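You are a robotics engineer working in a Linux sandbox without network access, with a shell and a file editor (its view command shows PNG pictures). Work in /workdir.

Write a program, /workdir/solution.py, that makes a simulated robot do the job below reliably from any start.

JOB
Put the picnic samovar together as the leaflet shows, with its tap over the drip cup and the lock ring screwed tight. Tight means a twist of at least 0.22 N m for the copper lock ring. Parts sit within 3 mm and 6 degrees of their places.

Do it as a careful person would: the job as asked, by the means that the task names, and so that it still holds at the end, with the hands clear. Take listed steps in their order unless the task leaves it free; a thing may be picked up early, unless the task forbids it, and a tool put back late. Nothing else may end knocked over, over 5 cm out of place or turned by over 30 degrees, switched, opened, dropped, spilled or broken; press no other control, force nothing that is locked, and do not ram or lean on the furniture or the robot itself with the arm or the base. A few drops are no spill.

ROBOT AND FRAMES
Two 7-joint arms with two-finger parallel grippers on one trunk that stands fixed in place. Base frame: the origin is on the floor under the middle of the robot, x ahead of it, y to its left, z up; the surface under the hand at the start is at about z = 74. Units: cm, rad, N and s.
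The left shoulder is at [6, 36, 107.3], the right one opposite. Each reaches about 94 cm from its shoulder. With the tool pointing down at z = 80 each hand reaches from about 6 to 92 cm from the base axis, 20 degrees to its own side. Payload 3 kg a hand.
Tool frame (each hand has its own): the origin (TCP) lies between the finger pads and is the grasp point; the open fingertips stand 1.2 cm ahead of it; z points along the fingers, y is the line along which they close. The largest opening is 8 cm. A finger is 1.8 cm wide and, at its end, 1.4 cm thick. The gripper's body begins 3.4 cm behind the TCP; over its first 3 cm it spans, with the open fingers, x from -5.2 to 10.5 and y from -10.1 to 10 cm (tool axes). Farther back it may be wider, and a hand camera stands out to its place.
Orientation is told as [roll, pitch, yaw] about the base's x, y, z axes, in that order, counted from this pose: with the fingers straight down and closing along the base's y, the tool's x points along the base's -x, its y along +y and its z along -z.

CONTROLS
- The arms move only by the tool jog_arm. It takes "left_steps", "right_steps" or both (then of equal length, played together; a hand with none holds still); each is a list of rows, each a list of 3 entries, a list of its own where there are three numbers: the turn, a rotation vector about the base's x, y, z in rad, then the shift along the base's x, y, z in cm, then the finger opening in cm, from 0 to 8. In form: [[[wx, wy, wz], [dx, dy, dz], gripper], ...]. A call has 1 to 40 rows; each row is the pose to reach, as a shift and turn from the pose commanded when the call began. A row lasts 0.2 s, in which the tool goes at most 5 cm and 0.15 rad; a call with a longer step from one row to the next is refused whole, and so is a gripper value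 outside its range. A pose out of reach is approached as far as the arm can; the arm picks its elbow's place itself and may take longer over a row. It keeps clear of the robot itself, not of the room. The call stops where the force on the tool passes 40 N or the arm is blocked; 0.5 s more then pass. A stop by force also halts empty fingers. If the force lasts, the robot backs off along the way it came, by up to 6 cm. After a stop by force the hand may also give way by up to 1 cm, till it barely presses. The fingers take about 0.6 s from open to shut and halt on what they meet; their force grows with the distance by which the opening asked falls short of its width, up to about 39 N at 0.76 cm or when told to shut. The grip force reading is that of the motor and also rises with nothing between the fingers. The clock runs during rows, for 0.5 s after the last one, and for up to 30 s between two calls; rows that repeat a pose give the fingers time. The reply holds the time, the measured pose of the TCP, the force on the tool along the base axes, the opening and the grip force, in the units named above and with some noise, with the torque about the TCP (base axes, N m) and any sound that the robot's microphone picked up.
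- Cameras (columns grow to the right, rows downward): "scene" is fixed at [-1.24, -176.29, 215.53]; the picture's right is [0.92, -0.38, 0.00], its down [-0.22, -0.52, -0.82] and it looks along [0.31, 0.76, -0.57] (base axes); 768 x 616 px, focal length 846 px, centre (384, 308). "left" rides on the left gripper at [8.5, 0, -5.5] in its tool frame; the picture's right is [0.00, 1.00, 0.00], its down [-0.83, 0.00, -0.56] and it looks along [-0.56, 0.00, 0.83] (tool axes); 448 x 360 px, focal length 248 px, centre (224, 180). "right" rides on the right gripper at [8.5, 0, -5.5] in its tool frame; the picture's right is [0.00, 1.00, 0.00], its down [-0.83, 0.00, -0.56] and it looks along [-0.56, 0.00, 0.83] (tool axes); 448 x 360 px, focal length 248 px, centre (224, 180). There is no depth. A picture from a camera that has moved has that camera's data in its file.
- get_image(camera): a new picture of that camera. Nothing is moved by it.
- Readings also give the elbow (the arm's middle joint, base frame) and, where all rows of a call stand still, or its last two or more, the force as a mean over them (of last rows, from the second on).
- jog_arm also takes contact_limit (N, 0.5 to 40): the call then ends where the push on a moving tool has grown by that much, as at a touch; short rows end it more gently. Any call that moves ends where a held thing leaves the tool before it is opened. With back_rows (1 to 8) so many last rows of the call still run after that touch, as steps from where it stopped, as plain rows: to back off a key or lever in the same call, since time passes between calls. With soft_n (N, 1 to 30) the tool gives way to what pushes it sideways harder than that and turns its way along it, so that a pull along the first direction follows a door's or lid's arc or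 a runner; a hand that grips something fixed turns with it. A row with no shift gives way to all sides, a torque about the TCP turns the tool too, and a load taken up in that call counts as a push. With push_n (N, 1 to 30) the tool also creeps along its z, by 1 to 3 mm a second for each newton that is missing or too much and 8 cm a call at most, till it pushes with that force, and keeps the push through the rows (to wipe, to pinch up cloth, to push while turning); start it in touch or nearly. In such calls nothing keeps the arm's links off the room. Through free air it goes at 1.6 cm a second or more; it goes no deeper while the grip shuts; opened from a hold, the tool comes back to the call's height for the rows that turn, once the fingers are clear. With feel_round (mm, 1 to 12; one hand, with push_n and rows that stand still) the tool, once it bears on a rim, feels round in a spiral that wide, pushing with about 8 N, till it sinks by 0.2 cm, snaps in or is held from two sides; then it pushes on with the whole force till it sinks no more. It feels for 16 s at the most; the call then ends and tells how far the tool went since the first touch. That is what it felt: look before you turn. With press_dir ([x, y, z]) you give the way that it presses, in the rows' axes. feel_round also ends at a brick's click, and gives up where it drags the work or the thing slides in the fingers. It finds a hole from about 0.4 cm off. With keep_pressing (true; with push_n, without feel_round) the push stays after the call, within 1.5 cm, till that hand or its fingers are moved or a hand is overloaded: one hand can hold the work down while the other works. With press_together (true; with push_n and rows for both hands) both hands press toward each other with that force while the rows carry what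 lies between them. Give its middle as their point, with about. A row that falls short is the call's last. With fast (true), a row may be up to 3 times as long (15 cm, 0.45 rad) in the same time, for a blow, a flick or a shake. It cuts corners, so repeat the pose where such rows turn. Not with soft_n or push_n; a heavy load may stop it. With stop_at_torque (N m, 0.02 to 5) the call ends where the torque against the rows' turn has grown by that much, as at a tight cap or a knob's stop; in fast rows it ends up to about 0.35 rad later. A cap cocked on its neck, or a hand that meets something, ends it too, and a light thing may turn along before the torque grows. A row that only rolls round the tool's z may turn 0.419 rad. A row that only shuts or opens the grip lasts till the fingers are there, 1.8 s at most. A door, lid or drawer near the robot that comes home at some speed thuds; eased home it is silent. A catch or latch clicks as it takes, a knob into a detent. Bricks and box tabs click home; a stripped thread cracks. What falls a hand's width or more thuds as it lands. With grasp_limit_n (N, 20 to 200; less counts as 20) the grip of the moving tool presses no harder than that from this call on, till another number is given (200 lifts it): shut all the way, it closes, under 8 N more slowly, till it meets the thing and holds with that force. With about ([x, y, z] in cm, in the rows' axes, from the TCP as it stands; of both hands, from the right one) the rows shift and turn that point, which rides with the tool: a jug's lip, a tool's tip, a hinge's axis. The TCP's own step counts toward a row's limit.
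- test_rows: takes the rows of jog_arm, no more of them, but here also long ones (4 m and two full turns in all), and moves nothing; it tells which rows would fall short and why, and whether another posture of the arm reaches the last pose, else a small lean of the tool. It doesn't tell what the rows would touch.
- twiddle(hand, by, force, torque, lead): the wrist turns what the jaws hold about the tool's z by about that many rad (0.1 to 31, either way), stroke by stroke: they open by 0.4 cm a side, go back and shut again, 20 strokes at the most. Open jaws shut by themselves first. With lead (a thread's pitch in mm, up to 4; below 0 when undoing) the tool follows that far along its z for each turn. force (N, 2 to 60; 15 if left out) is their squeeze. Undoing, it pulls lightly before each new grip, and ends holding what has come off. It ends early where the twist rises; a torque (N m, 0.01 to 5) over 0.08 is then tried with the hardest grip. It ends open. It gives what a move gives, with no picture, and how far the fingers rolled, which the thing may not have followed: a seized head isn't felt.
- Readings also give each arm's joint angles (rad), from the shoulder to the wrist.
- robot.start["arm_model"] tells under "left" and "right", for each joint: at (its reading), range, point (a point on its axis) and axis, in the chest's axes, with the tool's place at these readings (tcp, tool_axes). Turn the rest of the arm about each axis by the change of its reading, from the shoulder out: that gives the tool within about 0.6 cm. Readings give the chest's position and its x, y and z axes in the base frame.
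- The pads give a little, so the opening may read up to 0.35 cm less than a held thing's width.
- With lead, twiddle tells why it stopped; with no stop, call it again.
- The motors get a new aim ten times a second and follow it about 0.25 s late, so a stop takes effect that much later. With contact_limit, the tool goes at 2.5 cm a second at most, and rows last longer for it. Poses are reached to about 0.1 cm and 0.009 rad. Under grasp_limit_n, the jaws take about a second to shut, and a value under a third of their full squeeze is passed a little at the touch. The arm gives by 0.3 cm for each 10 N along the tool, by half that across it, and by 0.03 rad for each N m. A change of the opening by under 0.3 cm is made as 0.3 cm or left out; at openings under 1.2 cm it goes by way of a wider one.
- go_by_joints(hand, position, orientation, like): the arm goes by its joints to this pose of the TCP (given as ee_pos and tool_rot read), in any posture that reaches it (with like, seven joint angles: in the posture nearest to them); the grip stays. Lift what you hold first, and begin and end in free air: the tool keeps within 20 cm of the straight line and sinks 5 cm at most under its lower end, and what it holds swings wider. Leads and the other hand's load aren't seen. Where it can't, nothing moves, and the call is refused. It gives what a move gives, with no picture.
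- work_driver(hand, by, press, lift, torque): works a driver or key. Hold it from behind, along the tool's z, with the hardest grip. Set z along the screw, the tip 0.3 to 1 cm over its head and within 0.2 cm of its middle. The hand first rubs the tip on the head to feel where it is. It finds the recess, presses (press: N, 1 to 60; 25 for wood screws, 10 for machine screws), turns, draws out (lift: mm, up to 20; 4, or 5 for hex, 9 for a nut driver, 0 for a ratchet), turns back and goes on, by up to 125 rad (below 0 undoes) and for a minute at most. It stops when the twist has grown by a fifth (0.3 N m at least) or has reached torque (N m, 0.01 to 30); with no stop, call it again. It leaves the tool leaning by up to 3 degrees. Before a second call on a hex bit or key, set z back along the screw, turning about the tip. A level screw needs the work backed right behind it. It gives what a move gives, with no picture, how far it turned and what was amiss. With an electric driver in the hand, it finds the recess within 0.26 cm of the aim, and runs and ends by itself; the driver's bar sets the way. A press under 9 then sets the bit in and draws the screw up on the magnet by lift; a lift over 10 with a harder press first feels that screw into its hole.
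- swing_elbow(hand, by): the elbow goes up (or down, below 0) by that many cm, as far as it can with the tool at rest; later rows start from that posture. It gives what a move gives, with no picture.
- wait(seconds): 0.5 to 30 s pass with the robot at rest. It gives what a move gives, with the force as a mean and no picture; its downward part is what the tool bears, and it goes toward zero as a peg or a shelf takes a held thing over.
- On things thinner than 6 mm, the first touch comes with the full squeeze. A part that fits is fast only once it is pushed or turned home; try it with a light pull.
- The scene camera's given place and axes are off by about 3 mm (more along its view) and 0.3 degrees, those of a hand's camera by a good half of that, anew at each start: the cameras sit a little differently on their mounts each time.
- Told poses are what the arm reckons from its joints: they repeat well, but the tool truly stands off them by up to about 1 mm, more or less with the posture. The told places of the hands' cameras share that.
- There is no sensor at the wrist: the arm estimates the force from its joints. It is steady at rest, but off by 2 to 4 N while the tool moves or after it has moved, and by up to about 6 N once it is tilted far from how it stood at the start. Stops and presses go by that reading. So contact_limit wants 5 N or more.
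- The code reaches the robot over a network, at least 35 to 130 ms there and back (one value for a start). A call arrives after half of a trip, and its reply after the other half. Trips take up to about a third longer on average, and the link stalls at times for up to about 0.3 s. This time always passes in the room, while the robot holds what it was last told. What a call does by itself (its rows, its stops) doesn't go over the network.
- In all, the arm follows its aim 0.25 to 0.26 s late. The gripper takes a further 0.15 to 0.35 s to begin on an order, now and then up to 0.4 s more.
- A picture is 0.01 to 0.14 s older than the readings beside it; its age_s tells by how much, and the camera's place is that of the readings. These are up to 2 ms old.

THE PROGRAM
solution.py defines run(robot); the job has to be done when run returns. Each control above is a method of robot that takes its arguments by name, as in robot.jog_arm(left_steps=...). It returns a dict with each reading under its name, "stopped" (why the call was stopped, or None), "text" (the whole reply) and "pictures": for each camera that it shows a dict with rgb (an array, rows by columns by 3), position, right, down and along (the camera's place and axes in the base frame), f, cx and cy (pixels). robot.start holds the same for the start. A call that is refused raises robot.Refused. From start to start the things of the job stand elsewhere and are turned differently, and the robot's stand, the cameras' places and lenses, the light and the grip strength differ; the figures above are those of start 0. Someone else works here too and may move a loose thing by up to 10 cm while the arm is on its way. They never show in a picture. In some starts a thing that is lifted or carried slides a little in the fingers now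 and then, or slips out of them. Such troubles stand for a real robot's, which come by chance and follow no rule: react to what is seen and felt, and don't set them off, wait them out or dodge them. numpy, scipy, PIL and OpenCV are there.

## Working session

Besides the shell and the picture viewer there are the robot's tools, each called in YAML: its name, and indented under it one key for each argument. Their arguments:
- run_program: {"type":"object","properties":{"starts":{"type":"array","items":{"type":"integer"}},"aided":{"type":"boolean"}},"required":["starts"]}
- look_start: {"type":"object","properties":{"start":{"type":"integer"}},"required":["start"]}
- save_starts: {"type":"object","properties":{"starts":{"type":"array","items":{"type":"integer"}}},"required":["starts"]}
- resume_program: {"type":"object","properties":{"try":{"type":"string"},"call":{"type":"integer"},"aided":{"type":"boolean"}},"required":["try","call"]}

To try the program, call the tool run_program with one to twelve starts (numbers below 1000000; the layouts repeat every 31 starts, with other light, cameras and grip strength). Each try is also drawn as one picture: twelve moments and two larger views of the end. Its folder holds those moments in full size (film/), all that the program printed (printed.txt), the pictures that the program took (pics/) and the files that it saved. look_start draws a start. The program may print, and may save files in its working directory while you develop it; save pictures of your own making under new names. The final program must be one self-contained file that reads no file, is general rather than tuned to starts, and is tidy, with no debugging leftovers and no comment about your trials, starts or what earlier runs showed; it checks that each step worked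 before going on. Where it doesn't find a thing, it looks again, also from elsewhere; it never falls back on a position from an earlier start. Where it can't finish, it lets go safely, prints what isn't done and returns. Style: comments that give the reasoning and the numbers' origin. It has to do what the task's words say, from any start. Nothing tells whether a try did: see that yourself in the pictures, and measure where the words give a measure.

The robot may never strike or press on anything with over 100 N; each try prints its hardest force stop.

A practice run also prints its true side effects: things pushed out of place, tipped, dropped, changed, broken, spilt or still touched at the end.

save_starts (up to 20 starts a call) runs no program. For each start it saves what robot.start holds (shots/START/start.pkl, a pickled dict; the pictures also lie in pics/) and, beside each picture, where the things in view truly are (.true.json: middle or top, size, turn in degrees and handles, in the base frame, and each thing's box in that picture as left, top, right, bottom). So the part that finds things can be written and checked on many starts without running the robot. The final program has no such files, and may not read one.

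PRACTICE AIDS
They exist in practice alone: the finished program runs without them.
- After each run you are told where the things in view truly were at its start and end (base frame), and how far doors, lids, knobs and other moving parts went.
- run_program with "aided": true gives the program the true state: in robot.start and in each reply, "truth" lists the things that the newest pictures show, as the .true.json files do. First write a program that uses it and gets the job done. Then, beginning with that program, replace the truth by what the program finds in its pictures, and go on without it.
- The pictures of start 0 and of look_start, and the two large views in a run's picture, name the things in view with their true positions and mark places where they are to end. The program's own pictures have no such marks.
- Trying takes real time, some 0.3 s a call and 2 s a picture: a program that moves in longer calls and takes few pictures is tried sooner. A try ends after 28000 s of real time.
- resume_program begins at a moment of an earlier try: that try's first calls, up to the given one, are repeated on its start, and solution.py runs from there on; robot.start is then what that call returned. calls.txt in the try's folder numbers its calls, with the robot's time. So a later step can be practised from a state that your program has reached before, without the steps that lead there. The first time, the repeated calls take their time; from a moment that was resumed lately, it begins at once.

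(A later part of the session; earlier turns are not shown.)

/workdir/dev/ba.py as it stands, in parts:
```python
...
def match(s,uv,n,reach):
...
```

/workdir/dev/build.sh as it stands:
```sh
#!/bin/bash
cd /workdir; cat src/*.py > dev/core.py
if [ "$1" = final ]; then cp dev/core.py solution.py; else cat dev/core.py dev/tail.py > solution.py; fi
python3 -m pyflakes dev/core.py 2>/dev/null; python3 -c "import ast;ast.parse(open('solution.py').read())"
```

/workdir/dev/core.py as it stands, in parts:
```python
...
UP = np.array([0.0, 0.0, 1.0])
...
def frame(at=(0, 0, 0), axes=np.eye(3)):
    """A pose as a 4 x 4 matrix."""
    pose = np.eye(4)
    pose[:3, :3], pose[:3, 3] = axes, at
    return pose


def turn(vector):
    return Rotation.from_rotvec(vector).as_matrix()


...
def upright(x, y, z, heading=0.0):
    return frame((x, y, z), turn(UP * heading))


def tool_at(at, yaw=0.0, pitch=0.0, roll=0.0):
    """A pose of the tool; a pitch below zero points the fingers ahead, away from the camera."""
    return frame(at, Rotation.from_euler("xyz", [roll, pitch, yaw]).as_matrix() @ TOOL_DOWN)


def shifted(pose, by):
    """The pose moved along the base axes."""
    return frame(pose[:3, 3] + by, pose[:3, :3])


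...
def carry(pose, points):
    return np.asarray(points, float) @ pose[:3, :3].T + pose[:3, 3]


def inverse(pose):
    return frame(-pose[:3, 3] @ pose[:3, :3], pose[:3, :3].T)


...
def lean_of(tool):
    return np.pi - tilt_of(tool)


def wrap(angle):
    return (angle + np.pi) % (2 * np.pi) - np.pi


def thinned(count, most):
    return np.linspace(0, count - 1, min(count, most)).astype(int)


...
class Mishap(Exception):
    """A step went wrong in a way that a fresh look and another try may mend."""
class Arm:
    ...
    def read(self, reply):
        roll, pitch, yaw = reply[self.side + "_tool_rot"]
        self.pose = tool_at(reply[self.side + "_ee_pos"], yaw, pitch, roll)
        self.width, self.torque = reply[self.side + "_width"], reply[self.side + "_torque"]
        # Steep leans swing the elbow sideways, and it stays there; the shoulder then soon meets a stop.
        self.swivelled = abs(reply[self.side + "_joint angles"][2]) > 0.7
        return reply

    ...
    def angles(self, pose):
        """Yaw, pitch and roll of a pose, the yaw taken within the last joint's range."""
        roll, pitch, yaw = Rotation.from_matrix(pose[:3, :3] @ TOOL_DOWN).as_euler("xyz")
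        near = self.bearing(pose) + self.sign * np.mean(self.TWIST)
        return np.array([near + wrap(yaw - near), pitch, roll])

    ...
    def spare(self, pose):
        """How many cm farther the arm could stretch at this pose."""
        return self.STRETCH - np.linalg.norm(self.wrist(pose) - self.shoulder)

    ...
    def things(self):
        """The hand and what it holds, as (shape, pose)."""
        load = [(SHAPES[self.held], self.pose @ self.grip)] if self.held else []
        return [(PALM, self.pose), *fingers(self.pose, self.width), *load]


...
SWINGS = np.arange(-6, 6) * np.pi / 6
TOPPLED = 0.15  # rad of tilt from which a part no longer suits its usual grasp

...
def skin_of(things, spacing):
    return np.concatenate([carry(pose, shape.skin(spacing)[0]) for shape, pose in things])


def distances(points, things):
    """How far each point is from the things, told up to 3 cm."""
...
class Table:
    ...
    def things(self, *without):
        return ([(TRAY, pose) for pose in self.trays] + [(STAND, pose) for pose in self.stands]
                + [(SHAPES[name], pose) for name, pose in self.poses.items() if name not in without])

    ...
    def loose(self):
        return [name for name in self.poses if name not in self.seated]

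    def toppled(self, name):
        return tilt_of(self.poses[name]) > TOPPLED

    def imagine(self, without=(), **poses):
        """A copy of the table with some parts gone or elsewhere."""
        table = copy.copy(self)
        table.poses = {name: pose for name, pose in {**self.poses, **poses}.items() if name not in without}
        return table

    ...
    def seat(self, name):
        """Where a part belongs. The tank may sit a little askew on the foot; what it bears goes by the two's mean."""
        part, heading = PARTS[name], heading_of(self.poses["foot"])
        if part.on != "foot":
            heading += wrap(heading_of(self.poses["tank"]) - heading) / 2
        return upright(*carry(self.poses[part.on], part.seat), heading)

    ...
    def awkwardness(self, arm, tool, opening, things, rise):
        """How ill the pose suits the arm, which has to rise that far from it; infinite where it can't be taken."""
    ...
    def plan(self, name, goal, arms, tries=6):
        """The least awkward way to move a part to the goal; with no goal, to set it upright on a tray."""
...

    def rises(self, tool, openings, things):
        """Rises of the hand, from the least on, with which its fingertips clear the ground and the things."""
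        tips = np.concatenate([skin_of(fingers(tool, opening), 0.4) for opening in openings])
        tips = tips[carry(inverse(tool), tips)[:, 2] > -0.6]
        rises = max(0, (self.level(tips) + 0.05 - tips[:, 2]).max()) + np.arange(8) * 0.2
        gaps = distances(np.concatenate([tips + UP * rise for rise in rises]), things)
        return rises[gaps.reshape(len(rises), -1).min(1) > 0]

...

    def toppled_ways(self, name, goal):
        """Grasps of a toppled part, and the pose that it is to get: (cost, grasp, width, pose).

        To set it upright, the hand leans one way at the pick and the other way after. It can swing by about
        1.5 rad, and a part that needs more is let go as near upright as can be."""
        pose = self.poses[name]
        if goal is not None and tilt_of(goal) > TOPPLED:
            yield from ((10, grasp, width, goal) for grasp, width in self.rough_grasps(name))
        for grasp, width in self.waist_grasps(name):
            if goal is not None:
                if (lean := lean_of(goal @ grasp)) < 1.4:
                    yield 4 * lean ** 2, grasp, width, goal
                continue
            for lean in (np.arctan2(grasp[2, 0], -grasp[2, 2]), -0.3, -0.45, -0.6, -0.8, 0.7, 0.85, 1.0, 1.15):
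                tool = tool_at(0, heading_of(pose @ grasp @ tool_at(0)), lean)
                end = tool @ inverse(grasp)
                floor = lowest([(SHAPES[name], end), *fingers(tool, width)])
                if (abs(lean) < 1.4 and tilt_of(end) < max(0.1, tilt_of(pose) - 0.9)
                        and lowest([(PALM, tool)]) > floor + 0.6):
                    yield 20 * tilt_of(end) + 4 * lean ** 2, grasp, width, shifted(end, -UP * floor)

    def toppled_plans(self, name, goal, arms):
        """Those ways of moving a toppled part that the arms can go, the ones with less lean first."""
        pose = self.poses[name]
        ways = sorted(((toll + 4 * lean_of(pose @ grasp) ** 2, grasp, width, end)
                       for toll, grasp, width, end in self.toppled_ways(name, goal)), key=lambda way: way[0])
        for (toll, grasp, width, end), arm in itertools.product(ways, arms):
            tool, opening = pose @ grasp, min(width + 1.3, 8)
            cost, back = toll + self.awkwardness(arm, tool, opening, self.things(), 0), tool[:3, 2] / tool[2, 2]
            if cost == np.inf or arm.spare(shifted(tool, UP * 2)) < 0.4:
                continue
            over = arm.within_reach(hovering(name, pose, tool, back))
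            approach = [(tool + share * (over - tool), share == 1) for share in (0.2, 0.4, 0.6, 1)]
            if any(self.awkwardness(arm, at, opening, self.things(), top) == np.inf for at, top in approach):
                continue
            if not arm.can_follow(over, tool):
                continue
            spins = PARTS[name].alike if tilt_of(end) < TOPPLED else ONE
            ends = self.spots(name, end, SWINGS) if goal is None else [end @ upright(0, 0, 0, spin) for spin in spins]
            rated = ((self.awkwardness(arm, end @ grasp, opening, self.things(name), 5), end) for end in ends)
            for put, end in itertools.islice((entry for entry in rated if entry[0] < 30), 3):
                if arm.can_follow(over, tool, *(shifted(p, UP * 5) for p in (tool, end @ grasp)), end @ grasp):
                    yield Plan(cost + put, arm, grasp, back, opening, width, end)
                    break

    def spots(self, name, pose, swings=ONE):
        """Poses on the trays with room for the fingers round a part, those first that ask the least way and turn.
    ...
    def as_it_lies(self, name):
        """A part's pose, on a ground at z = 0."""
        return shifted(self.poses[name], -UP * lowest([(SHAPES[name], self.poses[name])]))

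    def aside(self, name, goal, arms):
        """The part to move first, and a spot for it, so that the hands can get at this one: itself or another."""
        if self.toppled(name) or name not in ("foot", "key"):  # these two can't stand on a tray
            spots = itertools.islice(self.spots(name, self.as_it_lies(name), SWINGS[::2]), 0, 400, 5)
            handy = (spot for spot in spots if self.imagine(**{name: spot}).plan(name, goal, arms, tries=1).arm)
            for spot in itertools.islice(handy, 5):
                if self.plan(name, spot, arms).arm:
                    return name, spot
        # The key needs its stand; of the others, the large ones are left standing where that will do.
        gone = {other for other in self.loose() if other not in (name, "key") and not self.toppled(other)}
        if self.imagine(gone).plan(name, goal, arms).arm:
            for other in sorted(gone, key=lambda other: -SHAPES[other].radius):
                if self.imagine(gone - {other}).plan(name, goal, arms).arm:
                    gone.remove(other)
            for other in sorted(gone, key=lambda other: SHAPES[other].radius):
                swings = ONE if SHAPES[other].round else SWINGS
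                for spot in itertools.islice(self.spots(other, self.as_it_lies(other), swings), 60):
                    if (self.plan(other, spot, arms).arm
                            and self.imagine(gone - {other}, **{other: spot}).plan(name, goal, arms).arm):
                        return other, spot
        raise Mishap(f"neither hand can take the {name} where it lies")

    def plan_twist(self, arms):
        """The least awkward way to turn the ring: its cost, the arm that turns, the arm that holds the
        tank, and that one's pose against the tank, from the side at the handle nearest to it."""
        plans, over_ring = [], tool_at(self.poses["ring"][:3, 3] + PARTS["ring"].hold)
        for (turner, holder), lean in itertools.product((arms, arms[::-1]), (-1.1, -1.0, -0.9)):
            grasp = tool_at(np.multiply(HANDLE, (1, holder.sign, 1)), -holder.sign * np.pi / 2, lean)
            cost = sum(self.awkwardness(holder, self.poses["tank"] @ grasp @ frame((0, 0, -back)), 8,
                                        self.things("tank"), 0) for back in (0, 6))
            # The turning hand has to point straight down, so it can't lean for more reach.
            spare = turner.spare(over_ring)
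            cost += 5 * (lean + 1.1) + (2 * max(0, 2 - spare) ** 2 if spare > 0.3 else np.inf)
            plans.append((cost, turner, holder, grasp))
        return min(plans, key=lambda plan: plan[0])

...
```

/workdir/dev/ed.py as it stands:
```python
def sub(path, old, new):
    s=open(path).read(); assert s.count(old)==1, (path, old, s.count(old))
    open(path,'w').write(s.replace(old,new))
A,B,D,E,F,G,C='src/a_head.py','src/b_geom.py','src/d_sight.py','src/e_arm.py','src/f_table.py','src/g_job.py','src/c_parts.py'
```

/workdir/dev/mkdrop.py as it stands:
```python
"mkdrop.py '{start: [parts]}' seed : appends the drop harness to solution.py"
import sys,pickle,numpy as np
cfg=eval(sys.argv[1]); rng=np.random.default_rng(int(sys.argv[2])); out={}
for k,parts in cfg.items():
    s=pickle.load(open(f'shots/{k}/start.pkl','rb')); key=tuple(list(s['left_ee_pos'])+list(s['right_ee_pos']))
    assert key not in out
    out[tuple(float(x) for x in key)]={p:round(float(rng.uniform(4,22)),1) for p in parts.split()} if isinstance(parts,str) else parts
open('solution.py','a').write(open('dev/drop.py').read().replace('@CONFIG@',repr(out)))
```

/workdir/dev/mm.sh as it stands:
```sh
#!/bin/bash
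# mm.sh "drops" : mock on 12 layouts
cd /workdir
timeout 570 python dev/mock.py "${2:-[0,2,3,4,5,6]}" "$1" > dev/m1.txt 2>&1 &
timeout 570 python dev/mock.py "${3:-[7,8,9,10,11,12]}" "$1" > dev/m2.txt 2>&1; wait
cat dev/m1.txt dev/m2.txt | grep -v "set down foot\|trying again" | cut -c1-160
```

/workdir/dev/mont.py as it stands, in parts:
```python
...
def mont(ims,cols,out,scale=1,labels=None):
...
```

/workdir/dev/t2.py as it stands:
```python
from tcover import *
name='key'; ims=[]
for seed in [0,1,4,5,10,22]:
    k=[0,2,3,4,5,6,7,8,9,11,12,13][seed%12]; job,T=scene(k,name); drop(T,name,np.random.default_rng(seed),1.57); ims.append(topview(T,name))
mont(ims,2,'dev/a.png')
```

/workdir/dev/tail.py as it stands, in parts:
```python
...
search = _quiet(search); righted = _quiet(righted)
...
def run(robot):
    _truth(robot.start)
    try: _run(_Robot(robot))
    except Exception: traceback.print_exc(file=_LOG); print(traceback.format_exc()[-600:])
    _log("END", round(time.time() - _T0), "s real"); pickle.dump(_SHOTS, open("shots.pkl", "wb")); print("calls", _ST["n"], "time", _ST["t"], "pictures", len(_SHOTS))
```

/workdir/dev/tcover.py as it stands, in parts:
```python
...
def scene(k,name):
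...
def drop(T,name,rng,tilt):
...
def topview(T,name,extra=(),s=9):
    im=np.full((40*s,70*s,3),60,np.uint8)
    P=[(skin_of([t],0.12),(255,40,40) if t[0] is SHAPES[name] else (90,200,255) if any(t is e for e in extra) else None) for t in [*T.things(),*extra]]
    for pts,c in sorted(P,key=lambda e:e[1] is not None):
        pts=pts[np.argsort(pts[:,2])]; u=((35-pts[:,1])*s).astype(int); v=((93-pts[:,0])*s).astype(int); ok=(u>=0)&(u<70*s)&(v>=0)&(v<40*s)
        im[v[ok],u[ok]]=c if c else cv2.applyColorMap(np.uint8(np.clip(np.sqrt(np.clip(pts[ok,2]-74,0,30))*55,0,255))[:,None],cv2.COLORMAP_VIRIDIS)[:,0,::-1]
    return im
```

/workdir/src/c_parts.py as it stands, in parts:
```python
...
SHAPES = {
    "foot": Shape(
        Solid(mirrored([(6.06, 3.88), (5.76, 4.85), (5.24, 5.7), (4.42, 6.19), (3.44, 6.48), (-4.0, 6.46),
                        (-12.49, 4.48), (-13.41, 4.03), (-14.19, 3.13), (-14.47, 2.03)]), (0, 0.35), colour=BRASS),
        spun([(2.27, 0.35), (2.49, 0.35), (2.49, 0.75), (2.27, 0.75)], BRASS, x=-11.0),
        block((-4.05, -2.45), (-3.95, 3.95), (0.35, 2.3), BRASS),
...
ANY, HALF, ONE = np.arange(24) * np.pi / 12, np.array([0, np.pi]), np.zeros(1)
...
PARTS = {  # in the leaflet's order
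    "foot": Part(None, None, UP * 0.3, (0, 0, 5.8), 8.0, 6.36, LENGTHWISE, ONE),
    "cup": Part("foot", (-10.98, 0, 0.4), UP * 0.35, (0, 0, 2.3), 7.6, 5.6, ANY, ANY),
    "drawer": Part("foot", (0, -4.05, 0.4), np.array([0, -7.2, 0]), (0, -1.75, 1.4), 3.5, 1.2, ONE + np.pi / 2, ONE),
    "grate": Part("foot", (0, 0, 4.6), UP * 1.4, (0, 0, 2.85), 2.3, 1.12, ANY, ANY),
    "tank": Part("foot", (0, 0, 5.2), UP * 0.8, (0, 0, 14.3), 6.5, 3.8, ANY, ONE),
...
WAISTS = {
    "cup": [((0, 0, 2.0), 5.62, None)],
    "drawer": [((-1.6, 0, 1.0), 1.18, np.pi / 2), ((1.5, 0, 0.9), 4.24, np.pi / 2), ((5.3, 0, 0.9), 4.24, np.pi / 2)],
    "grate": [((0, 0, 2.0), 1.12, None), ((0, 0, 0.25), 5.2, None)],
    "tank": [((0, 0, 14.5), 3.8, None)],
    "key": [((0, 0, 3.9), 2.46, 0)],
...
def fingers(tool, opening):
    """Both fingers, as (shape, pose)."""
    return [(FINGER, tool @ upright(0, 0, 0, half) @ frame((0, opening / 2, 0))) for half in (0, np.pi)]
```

View /workdir/dev/a.png

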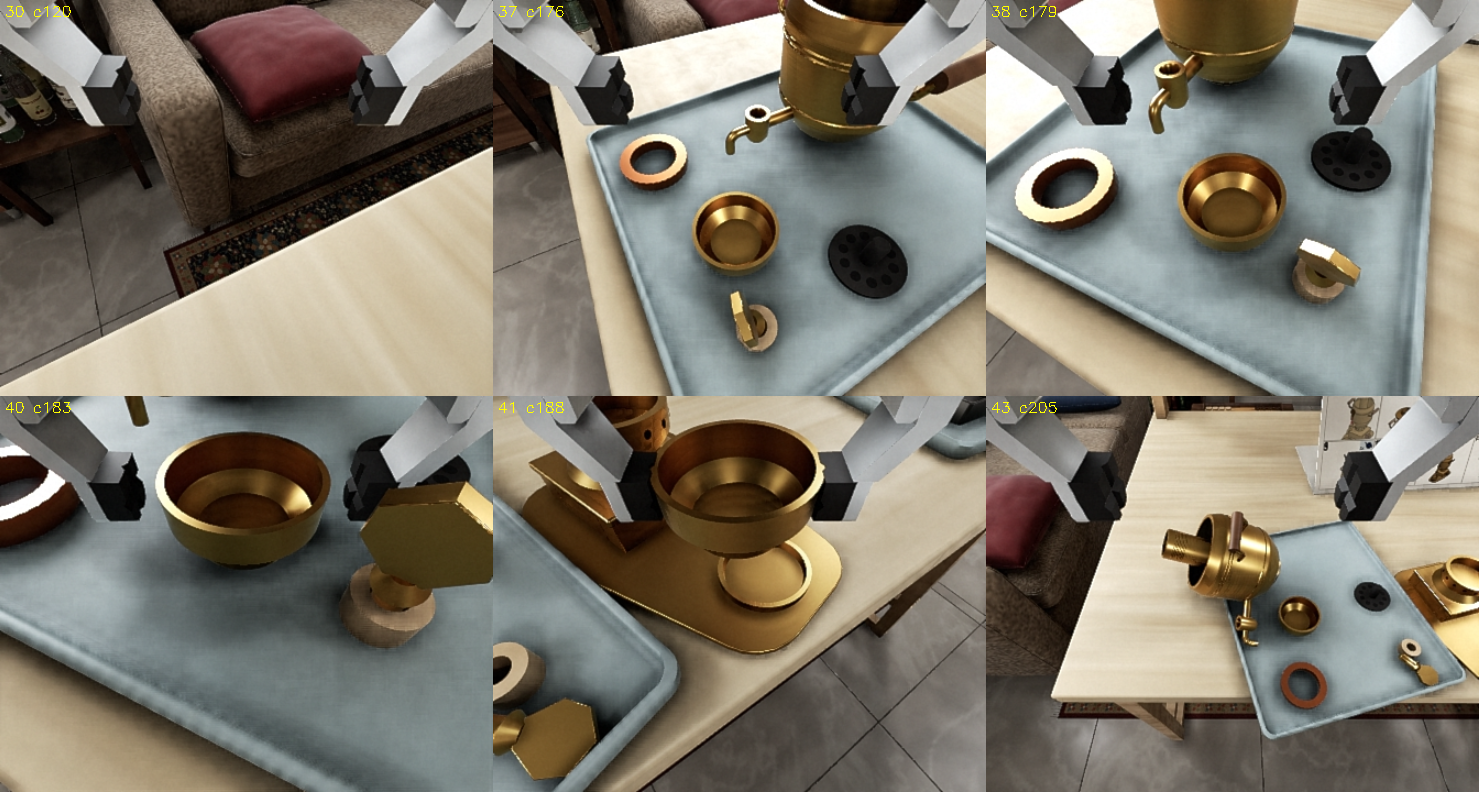

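```bash
cd /workdir; sed -i 's/^        im\[v\[ok\],u\[ok\]\]=c if c/        if ok.any(): im[v[ok],u[ok]]=c if c/' dev/tcover.py; python dev/t2.py
```

```text
(no output)
```

View /workdir/dev/a.png

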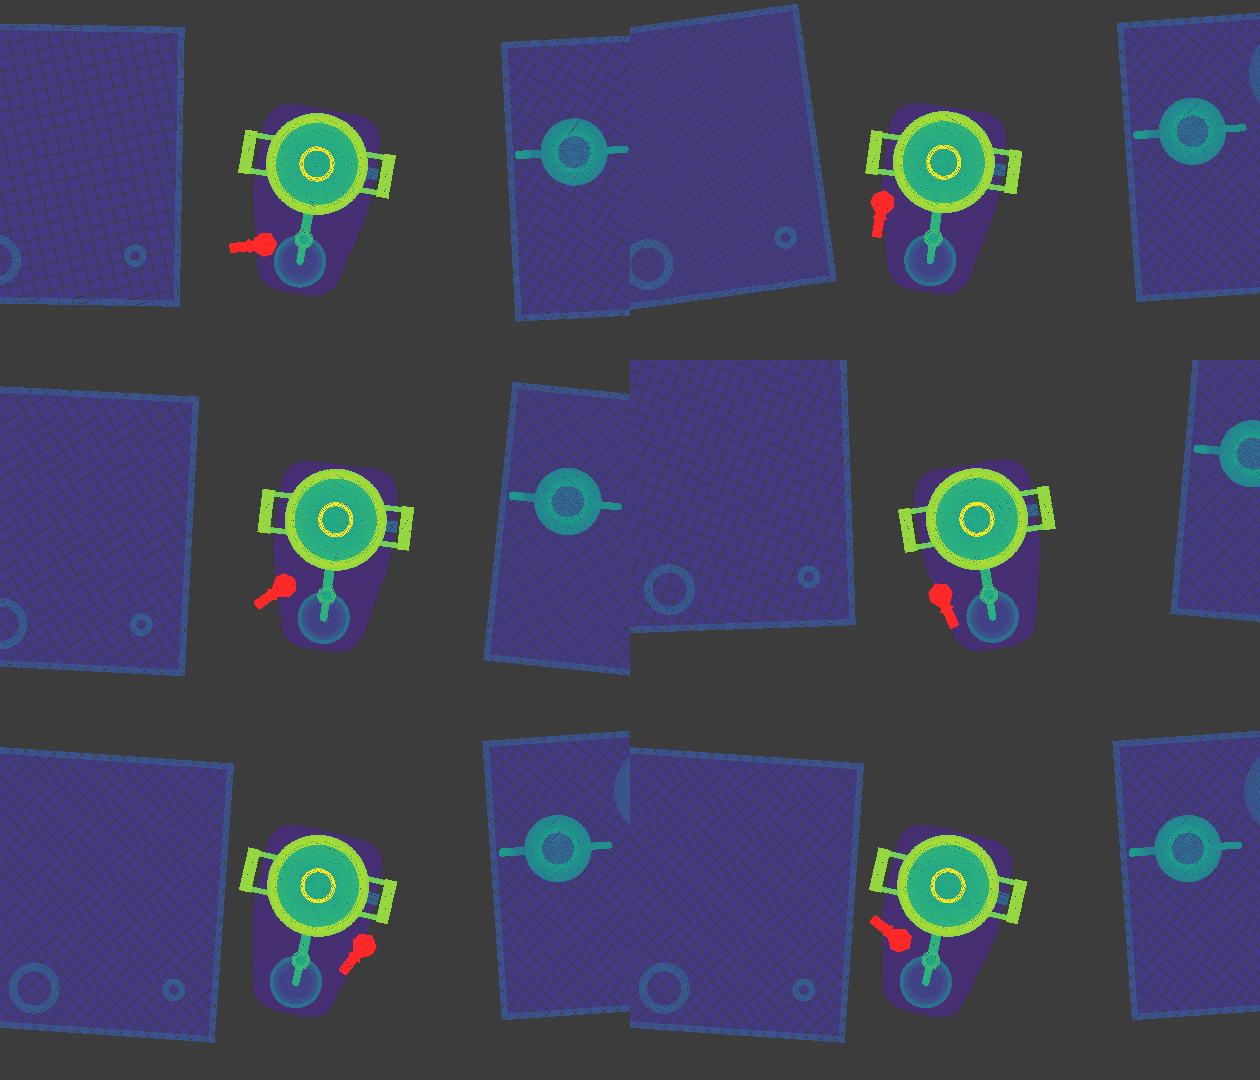

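```bash
cd /workdir; for d in runs/0*; do [ -f $d/printed.txt ] && python - $d <<'EOF'
import sys,re
L=open(sys.argv[1]+'/printed.txt').read().split('\n'); out=[]
for i,l in enumerate(L):
    m=re.match(r'the (\w+) (slipped|has shifted|is not where)',l)
    if m and not (i and L[i-1].startswith('forced')): out.append(m[1]+':'+m[2][:4])
print(sys.argv[1][5:],*out,end=' | ')
EOF
done; echo
```

```text
003_start0 | 004_start0 | 005_start0 | 006_start0 | 007_start0 | 008_start0 | 009_start0 | 010_start0 | 011_start0 | 013_start0 | 014_start0 | 015_start1 drawer:is n | 015_start2 foot:is n | 015_start3 | 015_start4 ring:slip | 016_start1 grate:slip | 016_start10 foot:slip | 016_start11 | 016_start12 foot:slip grate:slip | 016_start2 lid:slip | 016_start5 | 016_start6 | 016_start7 cup:slip | 016_start8 key:is n key:is n key:is n key:is n key:is n | 016_start9 | 017_start0 | 018_start1 | 018_start12 | 018_start5 | 018_start8 | 019_start1 | 019_start12 foot:slip drawer:is n tank:is n | 019_start5 cup:is n | 019_start8 drawer:is n | 020_start12 | 021_start12 | 022_start12 | 023_start12 | 024_start0 | 024_start10 | 024_start11 drawer:is n drawer:slip | 024_start13 foot:slip | 024_start14 grate:is n | 024_start15 | 024_start2 tank:slip | 024_start3 cover:is n | 024_start4 cup:is n cover:slip | 024_start6 foot:is n grate:slip | 024_start7 grate:slip ring:slip | 024_start9 crown:is n | 025_start2 | 026_start2 | 027_start6 | 
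```

```bash
cd /workdir; python - <<'EOF'
import sys; sys.path.append('/workdir/dev')
from ed import *
s=open(F).read(); a=s.index('    def rises(self'); b=s.index('    def toppled_ways')
s=s[:a]+'''    def raised(self, name, tool, width):
        """Grasps for a pinch at the TCP: the hand rises till its fingertips are free, and the part stays on the pads."""
        tips = np.concatenate([skin_of(fingers(tool, min(width + more, 8)), 0.4) for more in (0.4, LEEWAY)])
        tips = tips[carry(inverse(tool), tips)[:, 2] > -0.6]
        rises = max(0, (self.level(tips) + 0.05 - tips[:, 2]).max()) + np.arange(8) * 0.2
        rises = rises[(rises * abs(tool[2, 0]) < 0.75) & (rises * abs(tool[2, 2]) < 1.05 - 0.2 * (name != "key"))]
        gaps = distances((tips + UP * rises[:, None, None]).reshape(-1, 3), self.things()).reshape(-1, len(tips))
        return [inverse(self.poses[name]) @ shifted(tool, UP * rise) for rise in rises[gaps.min(1) > 0]]

    def waist_grasps(self, name):
        """Firm grasps of a toppled part from above, with the closing line about level: (grasp, width)."""
        pose, pitches = self.poses[name], np.arange(-24, 24) * np.pi / 24
        level = np.arctan2(pose[2, 1], pose[2, 0]) + ANY
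        for (point, width, face), cant, flip in itertools.product(WAISTS[name], PARTS[name].cants, HALF):
            # Flat faces turn to the pads by themselves, so the closing line may be a little off them to be level.
            yaws = level[:12] if face is None else [level[np.abs(wrap(level - face)).argmin()]]
            for yaw, pitch in itertools.product(yaws, pitches):
                waist = pose @ upright(0, 0, 0, yaw) @ frame(point, turn([cant, 0, 0])) @ tool_at(0, flip, pitch)
                if abs(waist[2, 1]) < 0.35 and lean_of(waist) < 1.05:
                    yield from ((grasp, width) for grasp in self.raised(name, waist, width)[:4:3])

    def rough_grasps(self, name):
        """Pinches round a toppled part's middle or ends at any yaw, in which it may turn: (cost, grasp, width)."""
        points = skin_of([(SHAPES[name], self.poses[name])], 0.3)
        order = np.argsort(points @ np.linalg.svd(points - points.mean(0), full_matrices=False)[2][0])
        ends = [(10, points[end].mean(0)) for end in np.array_split(order, 4)[::3]]
        for (cost, point), yaw, lean in itertools.product([(0, points.mean(0)), *ends], ANY,
                                                          (0, -0.3, 0.3, -0.6, 0.6, -0.8, -1.0)):
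            tool = tool_at(point, yaw, lean)
            x, y, z = carry(inverse(tool), points).T
            between = y[(np.abs(x) < 0.9) & (np.abs(z) < 1.2)]
            if len(between) and 0.9 < (width := np.ptp(between)) < 7.3:
                tool = tool @ frame((0, between.min() + width / 2, 0))
                yield from ((cost, grasp, width) for grasp in self.raised(name, tool, width)[:1])

'''+s[b:]
open(F,'w').write(s)
sub(F,"yield from ((10, grasp, width, goal) for grasp, width in self.rough_grasps(name))","yield from ((10 + cost, grasp, width, goal) for cost, grasp, width in self.rough_grasps(name))")
sub(F,"min(width + 1.3, 8)","min(width + LEEWAY, 8)")
sub(F,"TOPPLED = 0.15 ","LEEWAY = 1.1    # cm that the fingers open beyond a toppled part's width; it is seen to about 0.2 cm\nTOPPLED = 0.15 ")
EOF
sh dev/build.sh; (timeout 560 python dev/tcover.py key 1.57 "range(0,24)" > dev/m1.txt 2>&1 &  timeout 560 python dev/tcover.py key 1.57 "range(24,48)" > dev/m2.txt 2>&1; wait); cat dev/m1.txt dev/m2.txt
```

```text
10 12 FAIL rel foot [-8.72 -4.81  1.41] [65.   -3.06 75.41] axis [ 0.77 -0.62 -0.16] 21 s
11 13 FAIL rel foot [-6.02  0.59  1.41] [65.56 -4.68 75.41] axis [-0.51 -0.84 -0.16] 13 s
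15 4 FAIL rel foot [-7.43  2.94  1.41] [66.92  2.56 75.41] axis [ 0.34 -0.93 -0.16] 12 s
22 12 FAIL rel foot [-5.47  7.3   1.41] [70.89  8.   75.41] axis [-0.61 -0.77 -0.16] 15 s
key 1.57 Counter({'A:key': 14, 'P': 6, 'FAIL': 4})
33 11 FAIL rel foot [-7.71  2.72  1.41] [66.36  4.8  75.41] axis [ 0.87  0.46 -0.16] 15 s
47 13 FAIL rel foot [-6.7  -3.98  1.41] [63.79 -8.95 75.41] axis [ 0.61 -0.78 -0.16] 15 s
key 1.57 Counter({'A:key': 14, 'P': 8, 'FAIL': 2})
```

```bash
cd /workdir; cat > dev/cov.sh <<'EOF'
#!/bin/bash
cd /workdir
for a in "$@"; do timeout 900 python dev/tcover.py $a "range(0,12)" 2>&1 | tail -8; done
EOF
(sh dev/cov.sh "cup 0" "cup 1.57" "drawer 0" "drawer 1.57" "grate 0" "grate 1.3" "tank 0" "tank 1.3" "lid 0" > dev/m1.txt & sh dev/cov.sh "ring 0" "ring 1.57" "crown 0" "crown 1.57" "pot 0" "pot 1.0" "cover 0" "cover 1.3" "cup 3.14" > dev/m2.txt; wait); cat dev/m1.txt dev/m2.txt
```

```text
cup 0.0 Counter({'P': 12})
cup 1.57 Counter({'P': 12})
5 6 FAIL rel foot [ -5.48 -19.02   0.  ] [ 72.93 -23.19  74.  ] axis [0. 0. 1.] 1 s
drawer 0.0 Counter({'P': 7, 'A:drawer': 4, 'FAIL': 1})
2 3 FAIL rel foot [ -5.81 -28.5    3.26] [ 65.17 -25.93  77.26] axis [ 0.59 -0.81 -0.  ] 0 s
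3 4 FAIL rel foot [  0.13 -11.94   3.01] [ 72.37 -13.22  77.01] axis [-0.99 -0.17 -0.  ] 0 s
4 5 FAIL rel foot [ -7.88 -20.19   3.26] [ 64.97 -21.39  77.26] axis [-0.22 -0.98  0.  ] 0 s
5 6 FAIL rel foot [ -7.67 -15.96   2.66] [ 70.28 -20.53  76.66] axis [-0.25 -0.97  0.  ] 0 s
6 7 FAIL rel foot [  0.02 -15.91   2.66] [ 73.79 -11.7   76.66] axis [-1.   -0.07  0.  ] 0 s
10 12 FAIL rel foot [ -2.46 -16.85   2.66] [ 68.39 -16.2   76.66] axis [ 0.86 -0.52  0.  ] 0 s
11 13 FAIL rel foot [  5.03 -24.01   3.26] [ 70.32 -31.23  77.26] axis [ 0.13 -0.99 -0.  ] 0 s
drawer 1.57 Counter({'FAIL': 9, 'P': 3})
grate 0.0 Counter({'P': 12})
grate 1.3 Counter({'P': 12})
tank 0.0 Counter({'P': 12})
4 5 FAIL rel foot [-5.72 27.63  5.72] [72.93 25.82 79.72] axis [ 0.94 -0.32  0.05] 11 s
9 11 FAIL rel foot [-2.29 16.84  5.72] [74.43 17.59 79.72] axis [0.86 0.5  0.05] 10 s
11 13 FAIL rel foot [ 1.97 31.2  10.84] [80.71 23.08 84.84] axis [-0.   -0.85 -0.53] 15 s
tank 1.3 Counter({'P': 9, 'FAIL': 3})
lid 0.0 Counter({'P': 12})
ring 0.0 Counter({'P': 12})
ring 1.57 Counter({'P': 11, 'A:ring': 1})
crown 0.0 Counter({'P': 12})
crown 1.57 Counter({'P': 8, 'A:crown': 4})
pot 0.0 Counter({'P': 11, 'A:pot': 1})
pot 1.0 Counter({'P': 10, 'A:pot': 2})
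cover 0.0 Counter({'P': 12})
cover 1.3 Counter({'P': 12})
cup 3.14 Counter({'P': 12})
```

```bash
cd /workdir; cat > dev/t2.py <<'EOF'
from tcover import *
ims=[]
for name,tilt,seed in [('drawer',0,5),('tank',1.3,4),('tank',1.3,9),('tank',1.3,11)]:
    k=[0,2,3,4,5,6,7,8,9,11,12,13][seed%12]; job,T=scene(k,name); drop(T,name,np.random.default_rng(seed),tilt); ims.append(topview(T,name))
    print(name,seed,len(list(T.waist_grasps(name))),len(list(T.rough_grasps(name))),len(list(T.toppled_ways(name,None))),len(list(itertools.islice(T.spots(name,T.as_it_lies(name),SWINGS[::2]),400))))
mont(ims,2,'dev/a.png')
EOF
python dev/t2.py
```

```text
drawer 5 34 105 38 22
tank 4 192 2 414 129
tank 9 192 0 414 112
tank 11 192 0 330 59
```

View /workdir/dev/a.png

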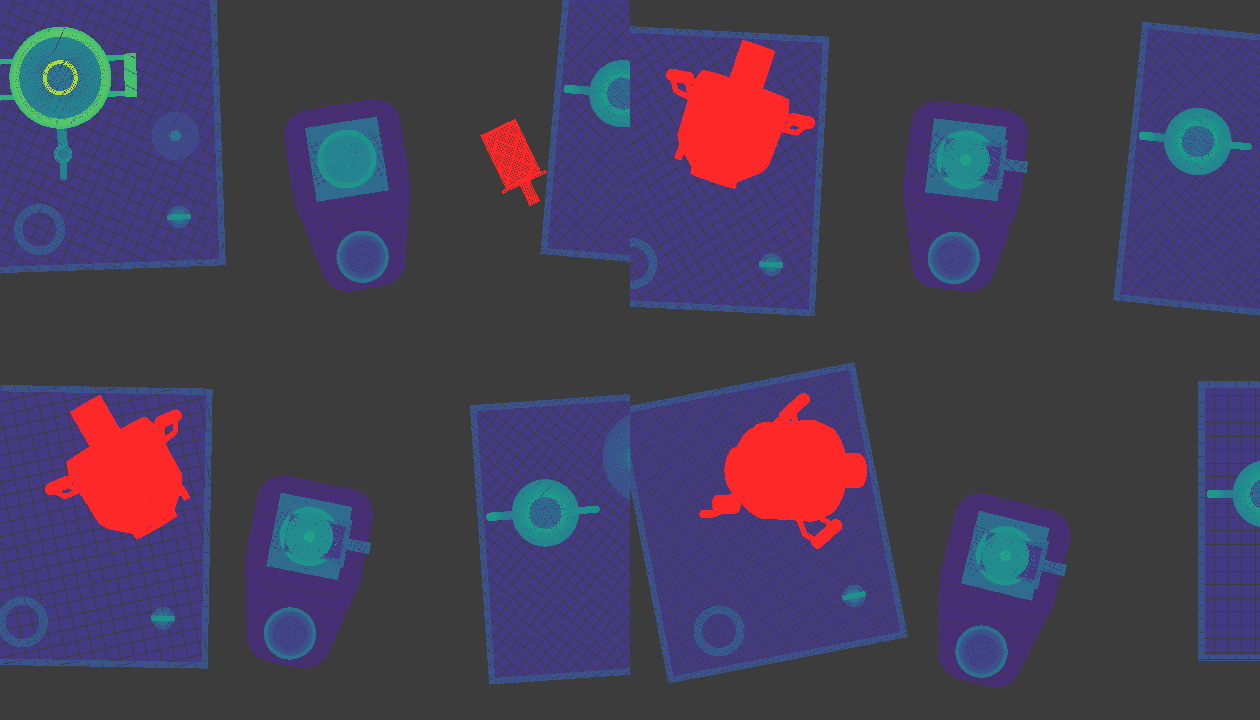

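```bash
cd /workdir; python - <<'EOF'
import sys; sys.path.append('/workdir/dev')
from ed import *
sub(F,'''            spots = itertools.islice(self.spots(name, self.as_it_lies(name), SWINGS[::2]), 0, 400, 5)
            handy = (spot for spot in spots if self.imagine(**{name: spot}).plan(name, goal, arms, tries=1).arm)
            for spot in itertools.islice(handy, 5):
''','''            spots = list(itertools.islice(self.spots(name, self.as_it_lies(name), SWINGS), 600))
            handy = (spots[k] for k in thinned(len(spots), 80)
                     if self.imagine(**{name: spots[k]}).plan(name, goal, arms, tries=1).arm)
            for spot in itertools.islice(handy, 8):
''')
EOF
sh dev/build.sh; (timeout 560 python dev/tcover.py tank 1.3 "[4,9,11]" > dev/m1.txt 2>&1 &  timeout 560 python dev/tcover.py drawer 0 "range(5,40)" > dev/m2.txt 2>&1; wait); cat dev/m1.txt dev/m2.txt
```

```text
4 5 FAIL rel foot [-5.72 27.63  5.72] [72.93 25.82 79.72] axis [ 0.94 -0.32  0.05] 18 s
9 11 FAIL rel foot [-2.29 16.84  5.72] [74.43 17.59 79.72] axis [0.86 0.5  0.05] 17 s
11 13 FAIL rel foot [ 1.97 31.2  10.84] [80.71 23.08 84.84] axis [-0.   -0.85 -0.53] 20 s
tank 1.3 Counter({'FAIL': 3})
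5 6 FAIL rel foot [ -5.48 -19.02   0.  ] [ 72.93 -23.19  74.  ] axis [0. 0. 1.] 3 s
drawer 0.0 Counter({'P': 18, 'A:drawer': 15, 'FAIL': 1, 'A:pot': 1})
```

```bash
cd /workdir; cat > dev/t2.py <<'EOF'
from tcover import *
for name,tilt,seed in [('drawer',0,5),('tank',1.3,4),('tank',1.3,9)]:
    k=[0,2,3,4,5,6,7,8,9,11,12,13][seed%12]; job,T=scene(k,name); drop(T,name,np.random.default_rng(seed),tilt)
    goal=None if T.toppled(name) else T.seat(name)
    spots=list(itertools.islice(T.spots(name,T.as_it_lies(name),SWINGS),600)); H=[spots[k] for k in thinned(len(spots),80) if T.imagine(**{name:spots[k]}).plan(name,goal,job.arms,tries=1).arm]
    print(name,len(spots),len(H),[bool(T.plan(name,s,job.arms).arm) for s in H[:30]])
    C=collections.Counter()
    for g,w in T.waist_grasps(name):
        t=T.poses[name]@g
        for arm in job.arms:
            a=T.awkwardness(arm,t,w+1.1,T.things(),0); C[arm.side,'ok' if a<np.inf else 'reach' if arm.spare(t)<0.4 else 'coll']+=1
            if a<np.inf and C[arm.side,'ok']<3: print(arm.angles(t),a,arm.spare(t))
    print(C)
EOF
python dev/t2.py
```

```text
drawer 48 29 [False, False, False, False, False, False, False, False, False, False, False, False, False, False, False, False, False, False, False, False, False, False, False, False, False, False, False, False, False]
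Counter({('left', 'reach'): 34, ('right', 'coll'): 22, ('right', 'reach'): 12})
tank 251 67 [False, False, False, False, False, False, False, False, False, False, False, False, False, False, False, False, False, False, False, False, False, False, False, False, False, False, False, False, False, False]
Counter({('right', 'reach'): 192, ('left', 'reach'): 108, ('left', 'coll'): 84})
tank 242 67 [False, False, False, False, False, False, False, False, False, False, False, False, False, False, False, False, False, False, False, False, False, False, False, False, False, False, False, False, False, False]
Counter({('right', 'reach'): 192, ('left', 'reach'): 112, ('left', 'coll'): 80})
```

```bash
cd /workdir; python - <<'EOF'
import sys; sys.path.append('/workdir/dev')
from ed import *
s=open(F).read(); a=s.index('    def aside(self'); b=s.index('    def plan_twist')
s=s[:a]+'''    def aside(self, name, goal, arms):
        """The part to move first, and a spot for it, so that the hands can get at this one: itself or another."""
        handy = []
        if self.toppled(name) or name not in ("foot", "key"):  # these two can't stand on a tray
            spots = list(itertools.islice(self.spots(name, self.as_it_lies(name), SWINGS), 600))
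            for spot in (spots[k] for k in thinned(len(spots), 80)):
                if len(handy) < 8 and self.imagine(**{name: spot}).plan(name, goal, arms, tries=1).arm:
                    if self.plan(name, spot, arms).arm:
                        return name, spot
                    handy.append(spot)
        for aim in (goal, *handy[::3]):
            for move in self.clearings(name, aim, arms):
                return move
        raise Mishap(f"neither hand can take the {name} where it lies")

    def clearings(self, name, goal, arms):
        """Other parts that keep this one from going to the goal, each with a spot where it would not."""
        # The key needs its stand; of the others, the large ones are left standing where that will do.
        gone = {other for other in self.loose() if other not in (name, "key") and not self.toppled(other)}
        if not self.imagine(gone).plan(name, goal, arms).arm:
            return
        for other in sorted(gone, key=lambda other: -SHAPES[other].radius):
            if self.imagine(gone - {other}).plan(name, goal, arms).arm:
                gone.remove(other)
        for other in sorted(gone, key=lambda other: SHAPES[other].radius):
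            swings = ONE if SHAPES[other].round else SWINGS
            for spot in itertools.islice(self.spots(other, self.as_it_lies(other), swings), 60):
                if (self.plan(other, spot, arms).arm
                        and self.imagine(gone - {other}, **{other: spot}).plan(name, goal, arms).arm):
                    yield other, spot

'''+s[b:]
open(F,'w').write(s)
EOF
sh dev/build.sh; (timeout 560 python dev/tcover.py drawer 0 "[5]" > dev/m1.txt 2>&1; timeout 560 python dev/tcover.py lid 0.3 "range(12,30)" >> dev/m1.txt 2>&1 &  timeout 560 python dev/tcover.py grate 0 "range(12,60)" > dev/m2.txt 2>&1; wait); cat dev/m1.txt dev/m2.txt; grep -n "lid" runs/024_start13/log.txt | grep "STUDIED\|fit" | tail -3;  grep "STUDIED" runs/024_start14/log.txt runs/024_start10/log.txt | tail
```

```text
drawer 0.0 Counter({'A:pot': 1})
lid 0.3 Counter({'P': 18})
grate 0.0 Counter({'P': 48})
945:[449   872]     fit lid [98, 99, 100] s0.25 sup 0.42 sh 1.00 n1239 [ 86.16 -34.28  77.95] h144.6 t160.1 d[-0.04 -0.02 -0.01] ERR [-0.04  0.02  3.15] h0.0 tt20
946:[449   872]     fit lid [98, 99, 100] s0.25 sup 0.34 sh 0.98 n954 [ 86.6  -33.93  76.55] h-57.1 t10.5 d[ 0.02  0.03 -0.04] ERR [0.4  0.37 1.75] h-0.0 tt20
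947:[449   872] STUDIED lid [ 85.73 -34.37  76.72] h29.3 t19.8 21s TRUE (array([ 86.2, -34.3,  74.8]), 20, 449)
runs/024_start14/log.txt:[489   842] STUDIED key [63.94  1.57 75.32] h-169.1 t102.3 37s TRUE (array([61.4,  1.9, 73.3]), 106, 489)
runs/024_start14/log.txt:[514   892] STUDIED key [64.02  1.78 75.37] h-0.1 t101.2 33s TRUE (array([61.4,  1.9, 73.3]), 106, 514)
runs/024_start14/log.txt:[649   964] STUDIED key [64.05  1.8  75.33] h178.0 t99.1 28s TRUE (array([61.4,  1.9, 73.3]), 106, 649)
runs/024_start14/log.txt:[734  1032] STUDIED key [64.05  1.79 75.31] h-175.2 t101.5 30s TRUE (array([61.4,  1.9, 73.3]), 106, 734)
runs/024_start10/log.txt:[ 88   167] STUDIED drawer [ 74.73 -13.25  75.17] h5.8 t9.1 49s TRUE (array([ 74.76, -13.26,  74.  ]), 9, 88)
runs/024_start10/log.txt:[128   225] STUDIED drawer [ 72.37 -21.55  74.6 ] h130.1 t0.0 40s TRUE (array([ 72.41, -21.57,  74.6 ]), 0, 128)
runs/024_start10/log.txt:[152   276] STUDIED drawer [ 72.41 -21.49  74.6 ] h130.9 t0.0 45s TRUE (array([ 72.41, -21.57,  74.6 ]), 0, 152)
runs/024_start10/log.txt:[176   327] STUDIED drawer [ 72.39 -21.48  74.6 ] h131.1 t0.0 54s TRUE (array([ 72.41, -21.57,  74.6 ]), 0, 176)
runs/024_start10/log.txt:[200   378] STUDIED drawer [ 72.38 -21.5   74.6 ] h130.4 t0.0 40s TRUE (array([ 72.41, -21.57,  74.6 ]), 0, 200)
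runs/024_start10/log.txt:[224   431] STUDIED drawer [ 72.41 -21.49  74.6 ] h130.9 t0.0 40s TRUE (array([ 72.41, -21.57,  74.6 ]), 0, 224)
```

```bash
cd /workdir; sh dev/mm.sh "dict(cup=1.57,drawer=0.0,grate=1.3,tank=0,key=1.57,crown=1.57,pot=1.0,cover=1.3)" "[0,2,3]" "[7,8,9]" | grep -v "DROP\|set down\|grasp toppled"
```

```text
0 {'cup': 1.57, 'drawer': 0.0, 'grate': 1.3, 'tank': 0, 'key': 1.57, 'crown': 1.57, 'pot': 1.0, 'cover': 1.3} done 599 calls 66 s
2 {'cup': 1.57, 'drawer': 0.0, 'grate': 1.3, 'tank': 0, 'key': 1.57, 'crown': 1.57, 'pot': 1.0, 'cover': 1.3} done 556 calls 55 s
3 {'cup': 1.57, 'drawer': 0.0, 'grate': 1.3, 'tank': 0, 'key': 1.57, 'crown': 1.57, 'pot': 1.0, 'cover': 1.3} done 557 calls 52 s
   slide grate [-2.6 -1.5  0. ]
7 {'cup': 1.57, 'drawer': 0.0, 'grate': 1.3, 'tank': 0, 'key': 1.57, 'crown': 1.57, 'pot': 1.0, 'cover': 1.3} done 560 calls 60 s
   slide key [-1.    1.73  0.  ]
8 {'cup': 1.57, 'drawer': 0.0, 'grate': 1.3, 'tank': 0, 'key': 1.57, 'crown': 1.57, 'pot': 1.0, 'cover': 1.3} done 569 calls 50 s
9 {'cup': 1.57, 'drawer': 0.0, 'grate': 1.3, 'tank': 0, 'key': 1.57, 'crown': 1.57, 'pot': 1.0, 'cover': 1.3} done 535 calls 48 s
```

```bash
cd /workdir; for s in 2 6 10 13 14 15; do grep -h DROPS runs/024_start$s/log.txt | cut -c13-; done; sed -i 's/_wrap(Table, "site", lambda a, r: _p(r))/_wrap(Table, "site", lambda a, r: _p(r))\n_wrap(Table, "way_out", lambda a, r: r)/' dev/tail.py; sh dev/build.sh; python - <<'EOF'
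import subprocess,re
cfg={}
for s in (2,6,10,13,14,15):
    cfg[s]=eval(re.search(r'DROPS (.*)',open(f'/workdir/runs/024_start{s}/log.txt').read())[1])
cfg.update({16:'foot grate key crown',17:'cup drawer lid pot',18:'tank key ring cover',19:'drawer grate crown pot',1:'key pot cover',5:'cup tank lid ring'})
subprocess.run(['python','dev/mkdrop.py',repr(cfg),'5'],cwd='/workdir')
EOF
grep -n "^_CONFIG" solution.py | cut -c1-200
```

```text
DROPS {}
DROPS {'cup': 13.2, 'grate': 21.1, 'key': 6.6, 'ring': 21.1, 'pot': 9.6}
DROPS {'drawer': 17.0, 'tank': 13.7, 'lid': 9.0, 'crown': 6.9, 'cover': 21.5}
DROPS {'drawer': 13.3, 'tank': 6.1, 'lid': 15.2, 'crown': 18.0, 'cover': 15.0}
DROPS {'cup': 12.2, 'grate': 6.4, 'key': 11.3, 'ring': 7.7, 'pot': 8.7}
DROPS {'drawer': 20.5, 'tank': 4.7, 'lid': 13.5, 'crown': 12.3, 'cover': 5.1}
2088:_CONFIG = {(58.91, 23.93, 109.58, 48.89, -21.72, 103.07): {}, (64.2, 26.96, 100.32, 53.99, -25.29, 100.26): {'cup': 13.2, 'grate': 21.1, 'key': 6.6, 'ring': 21.1, 'pot': 9.6}, (53.11, 26.69, 102.
```

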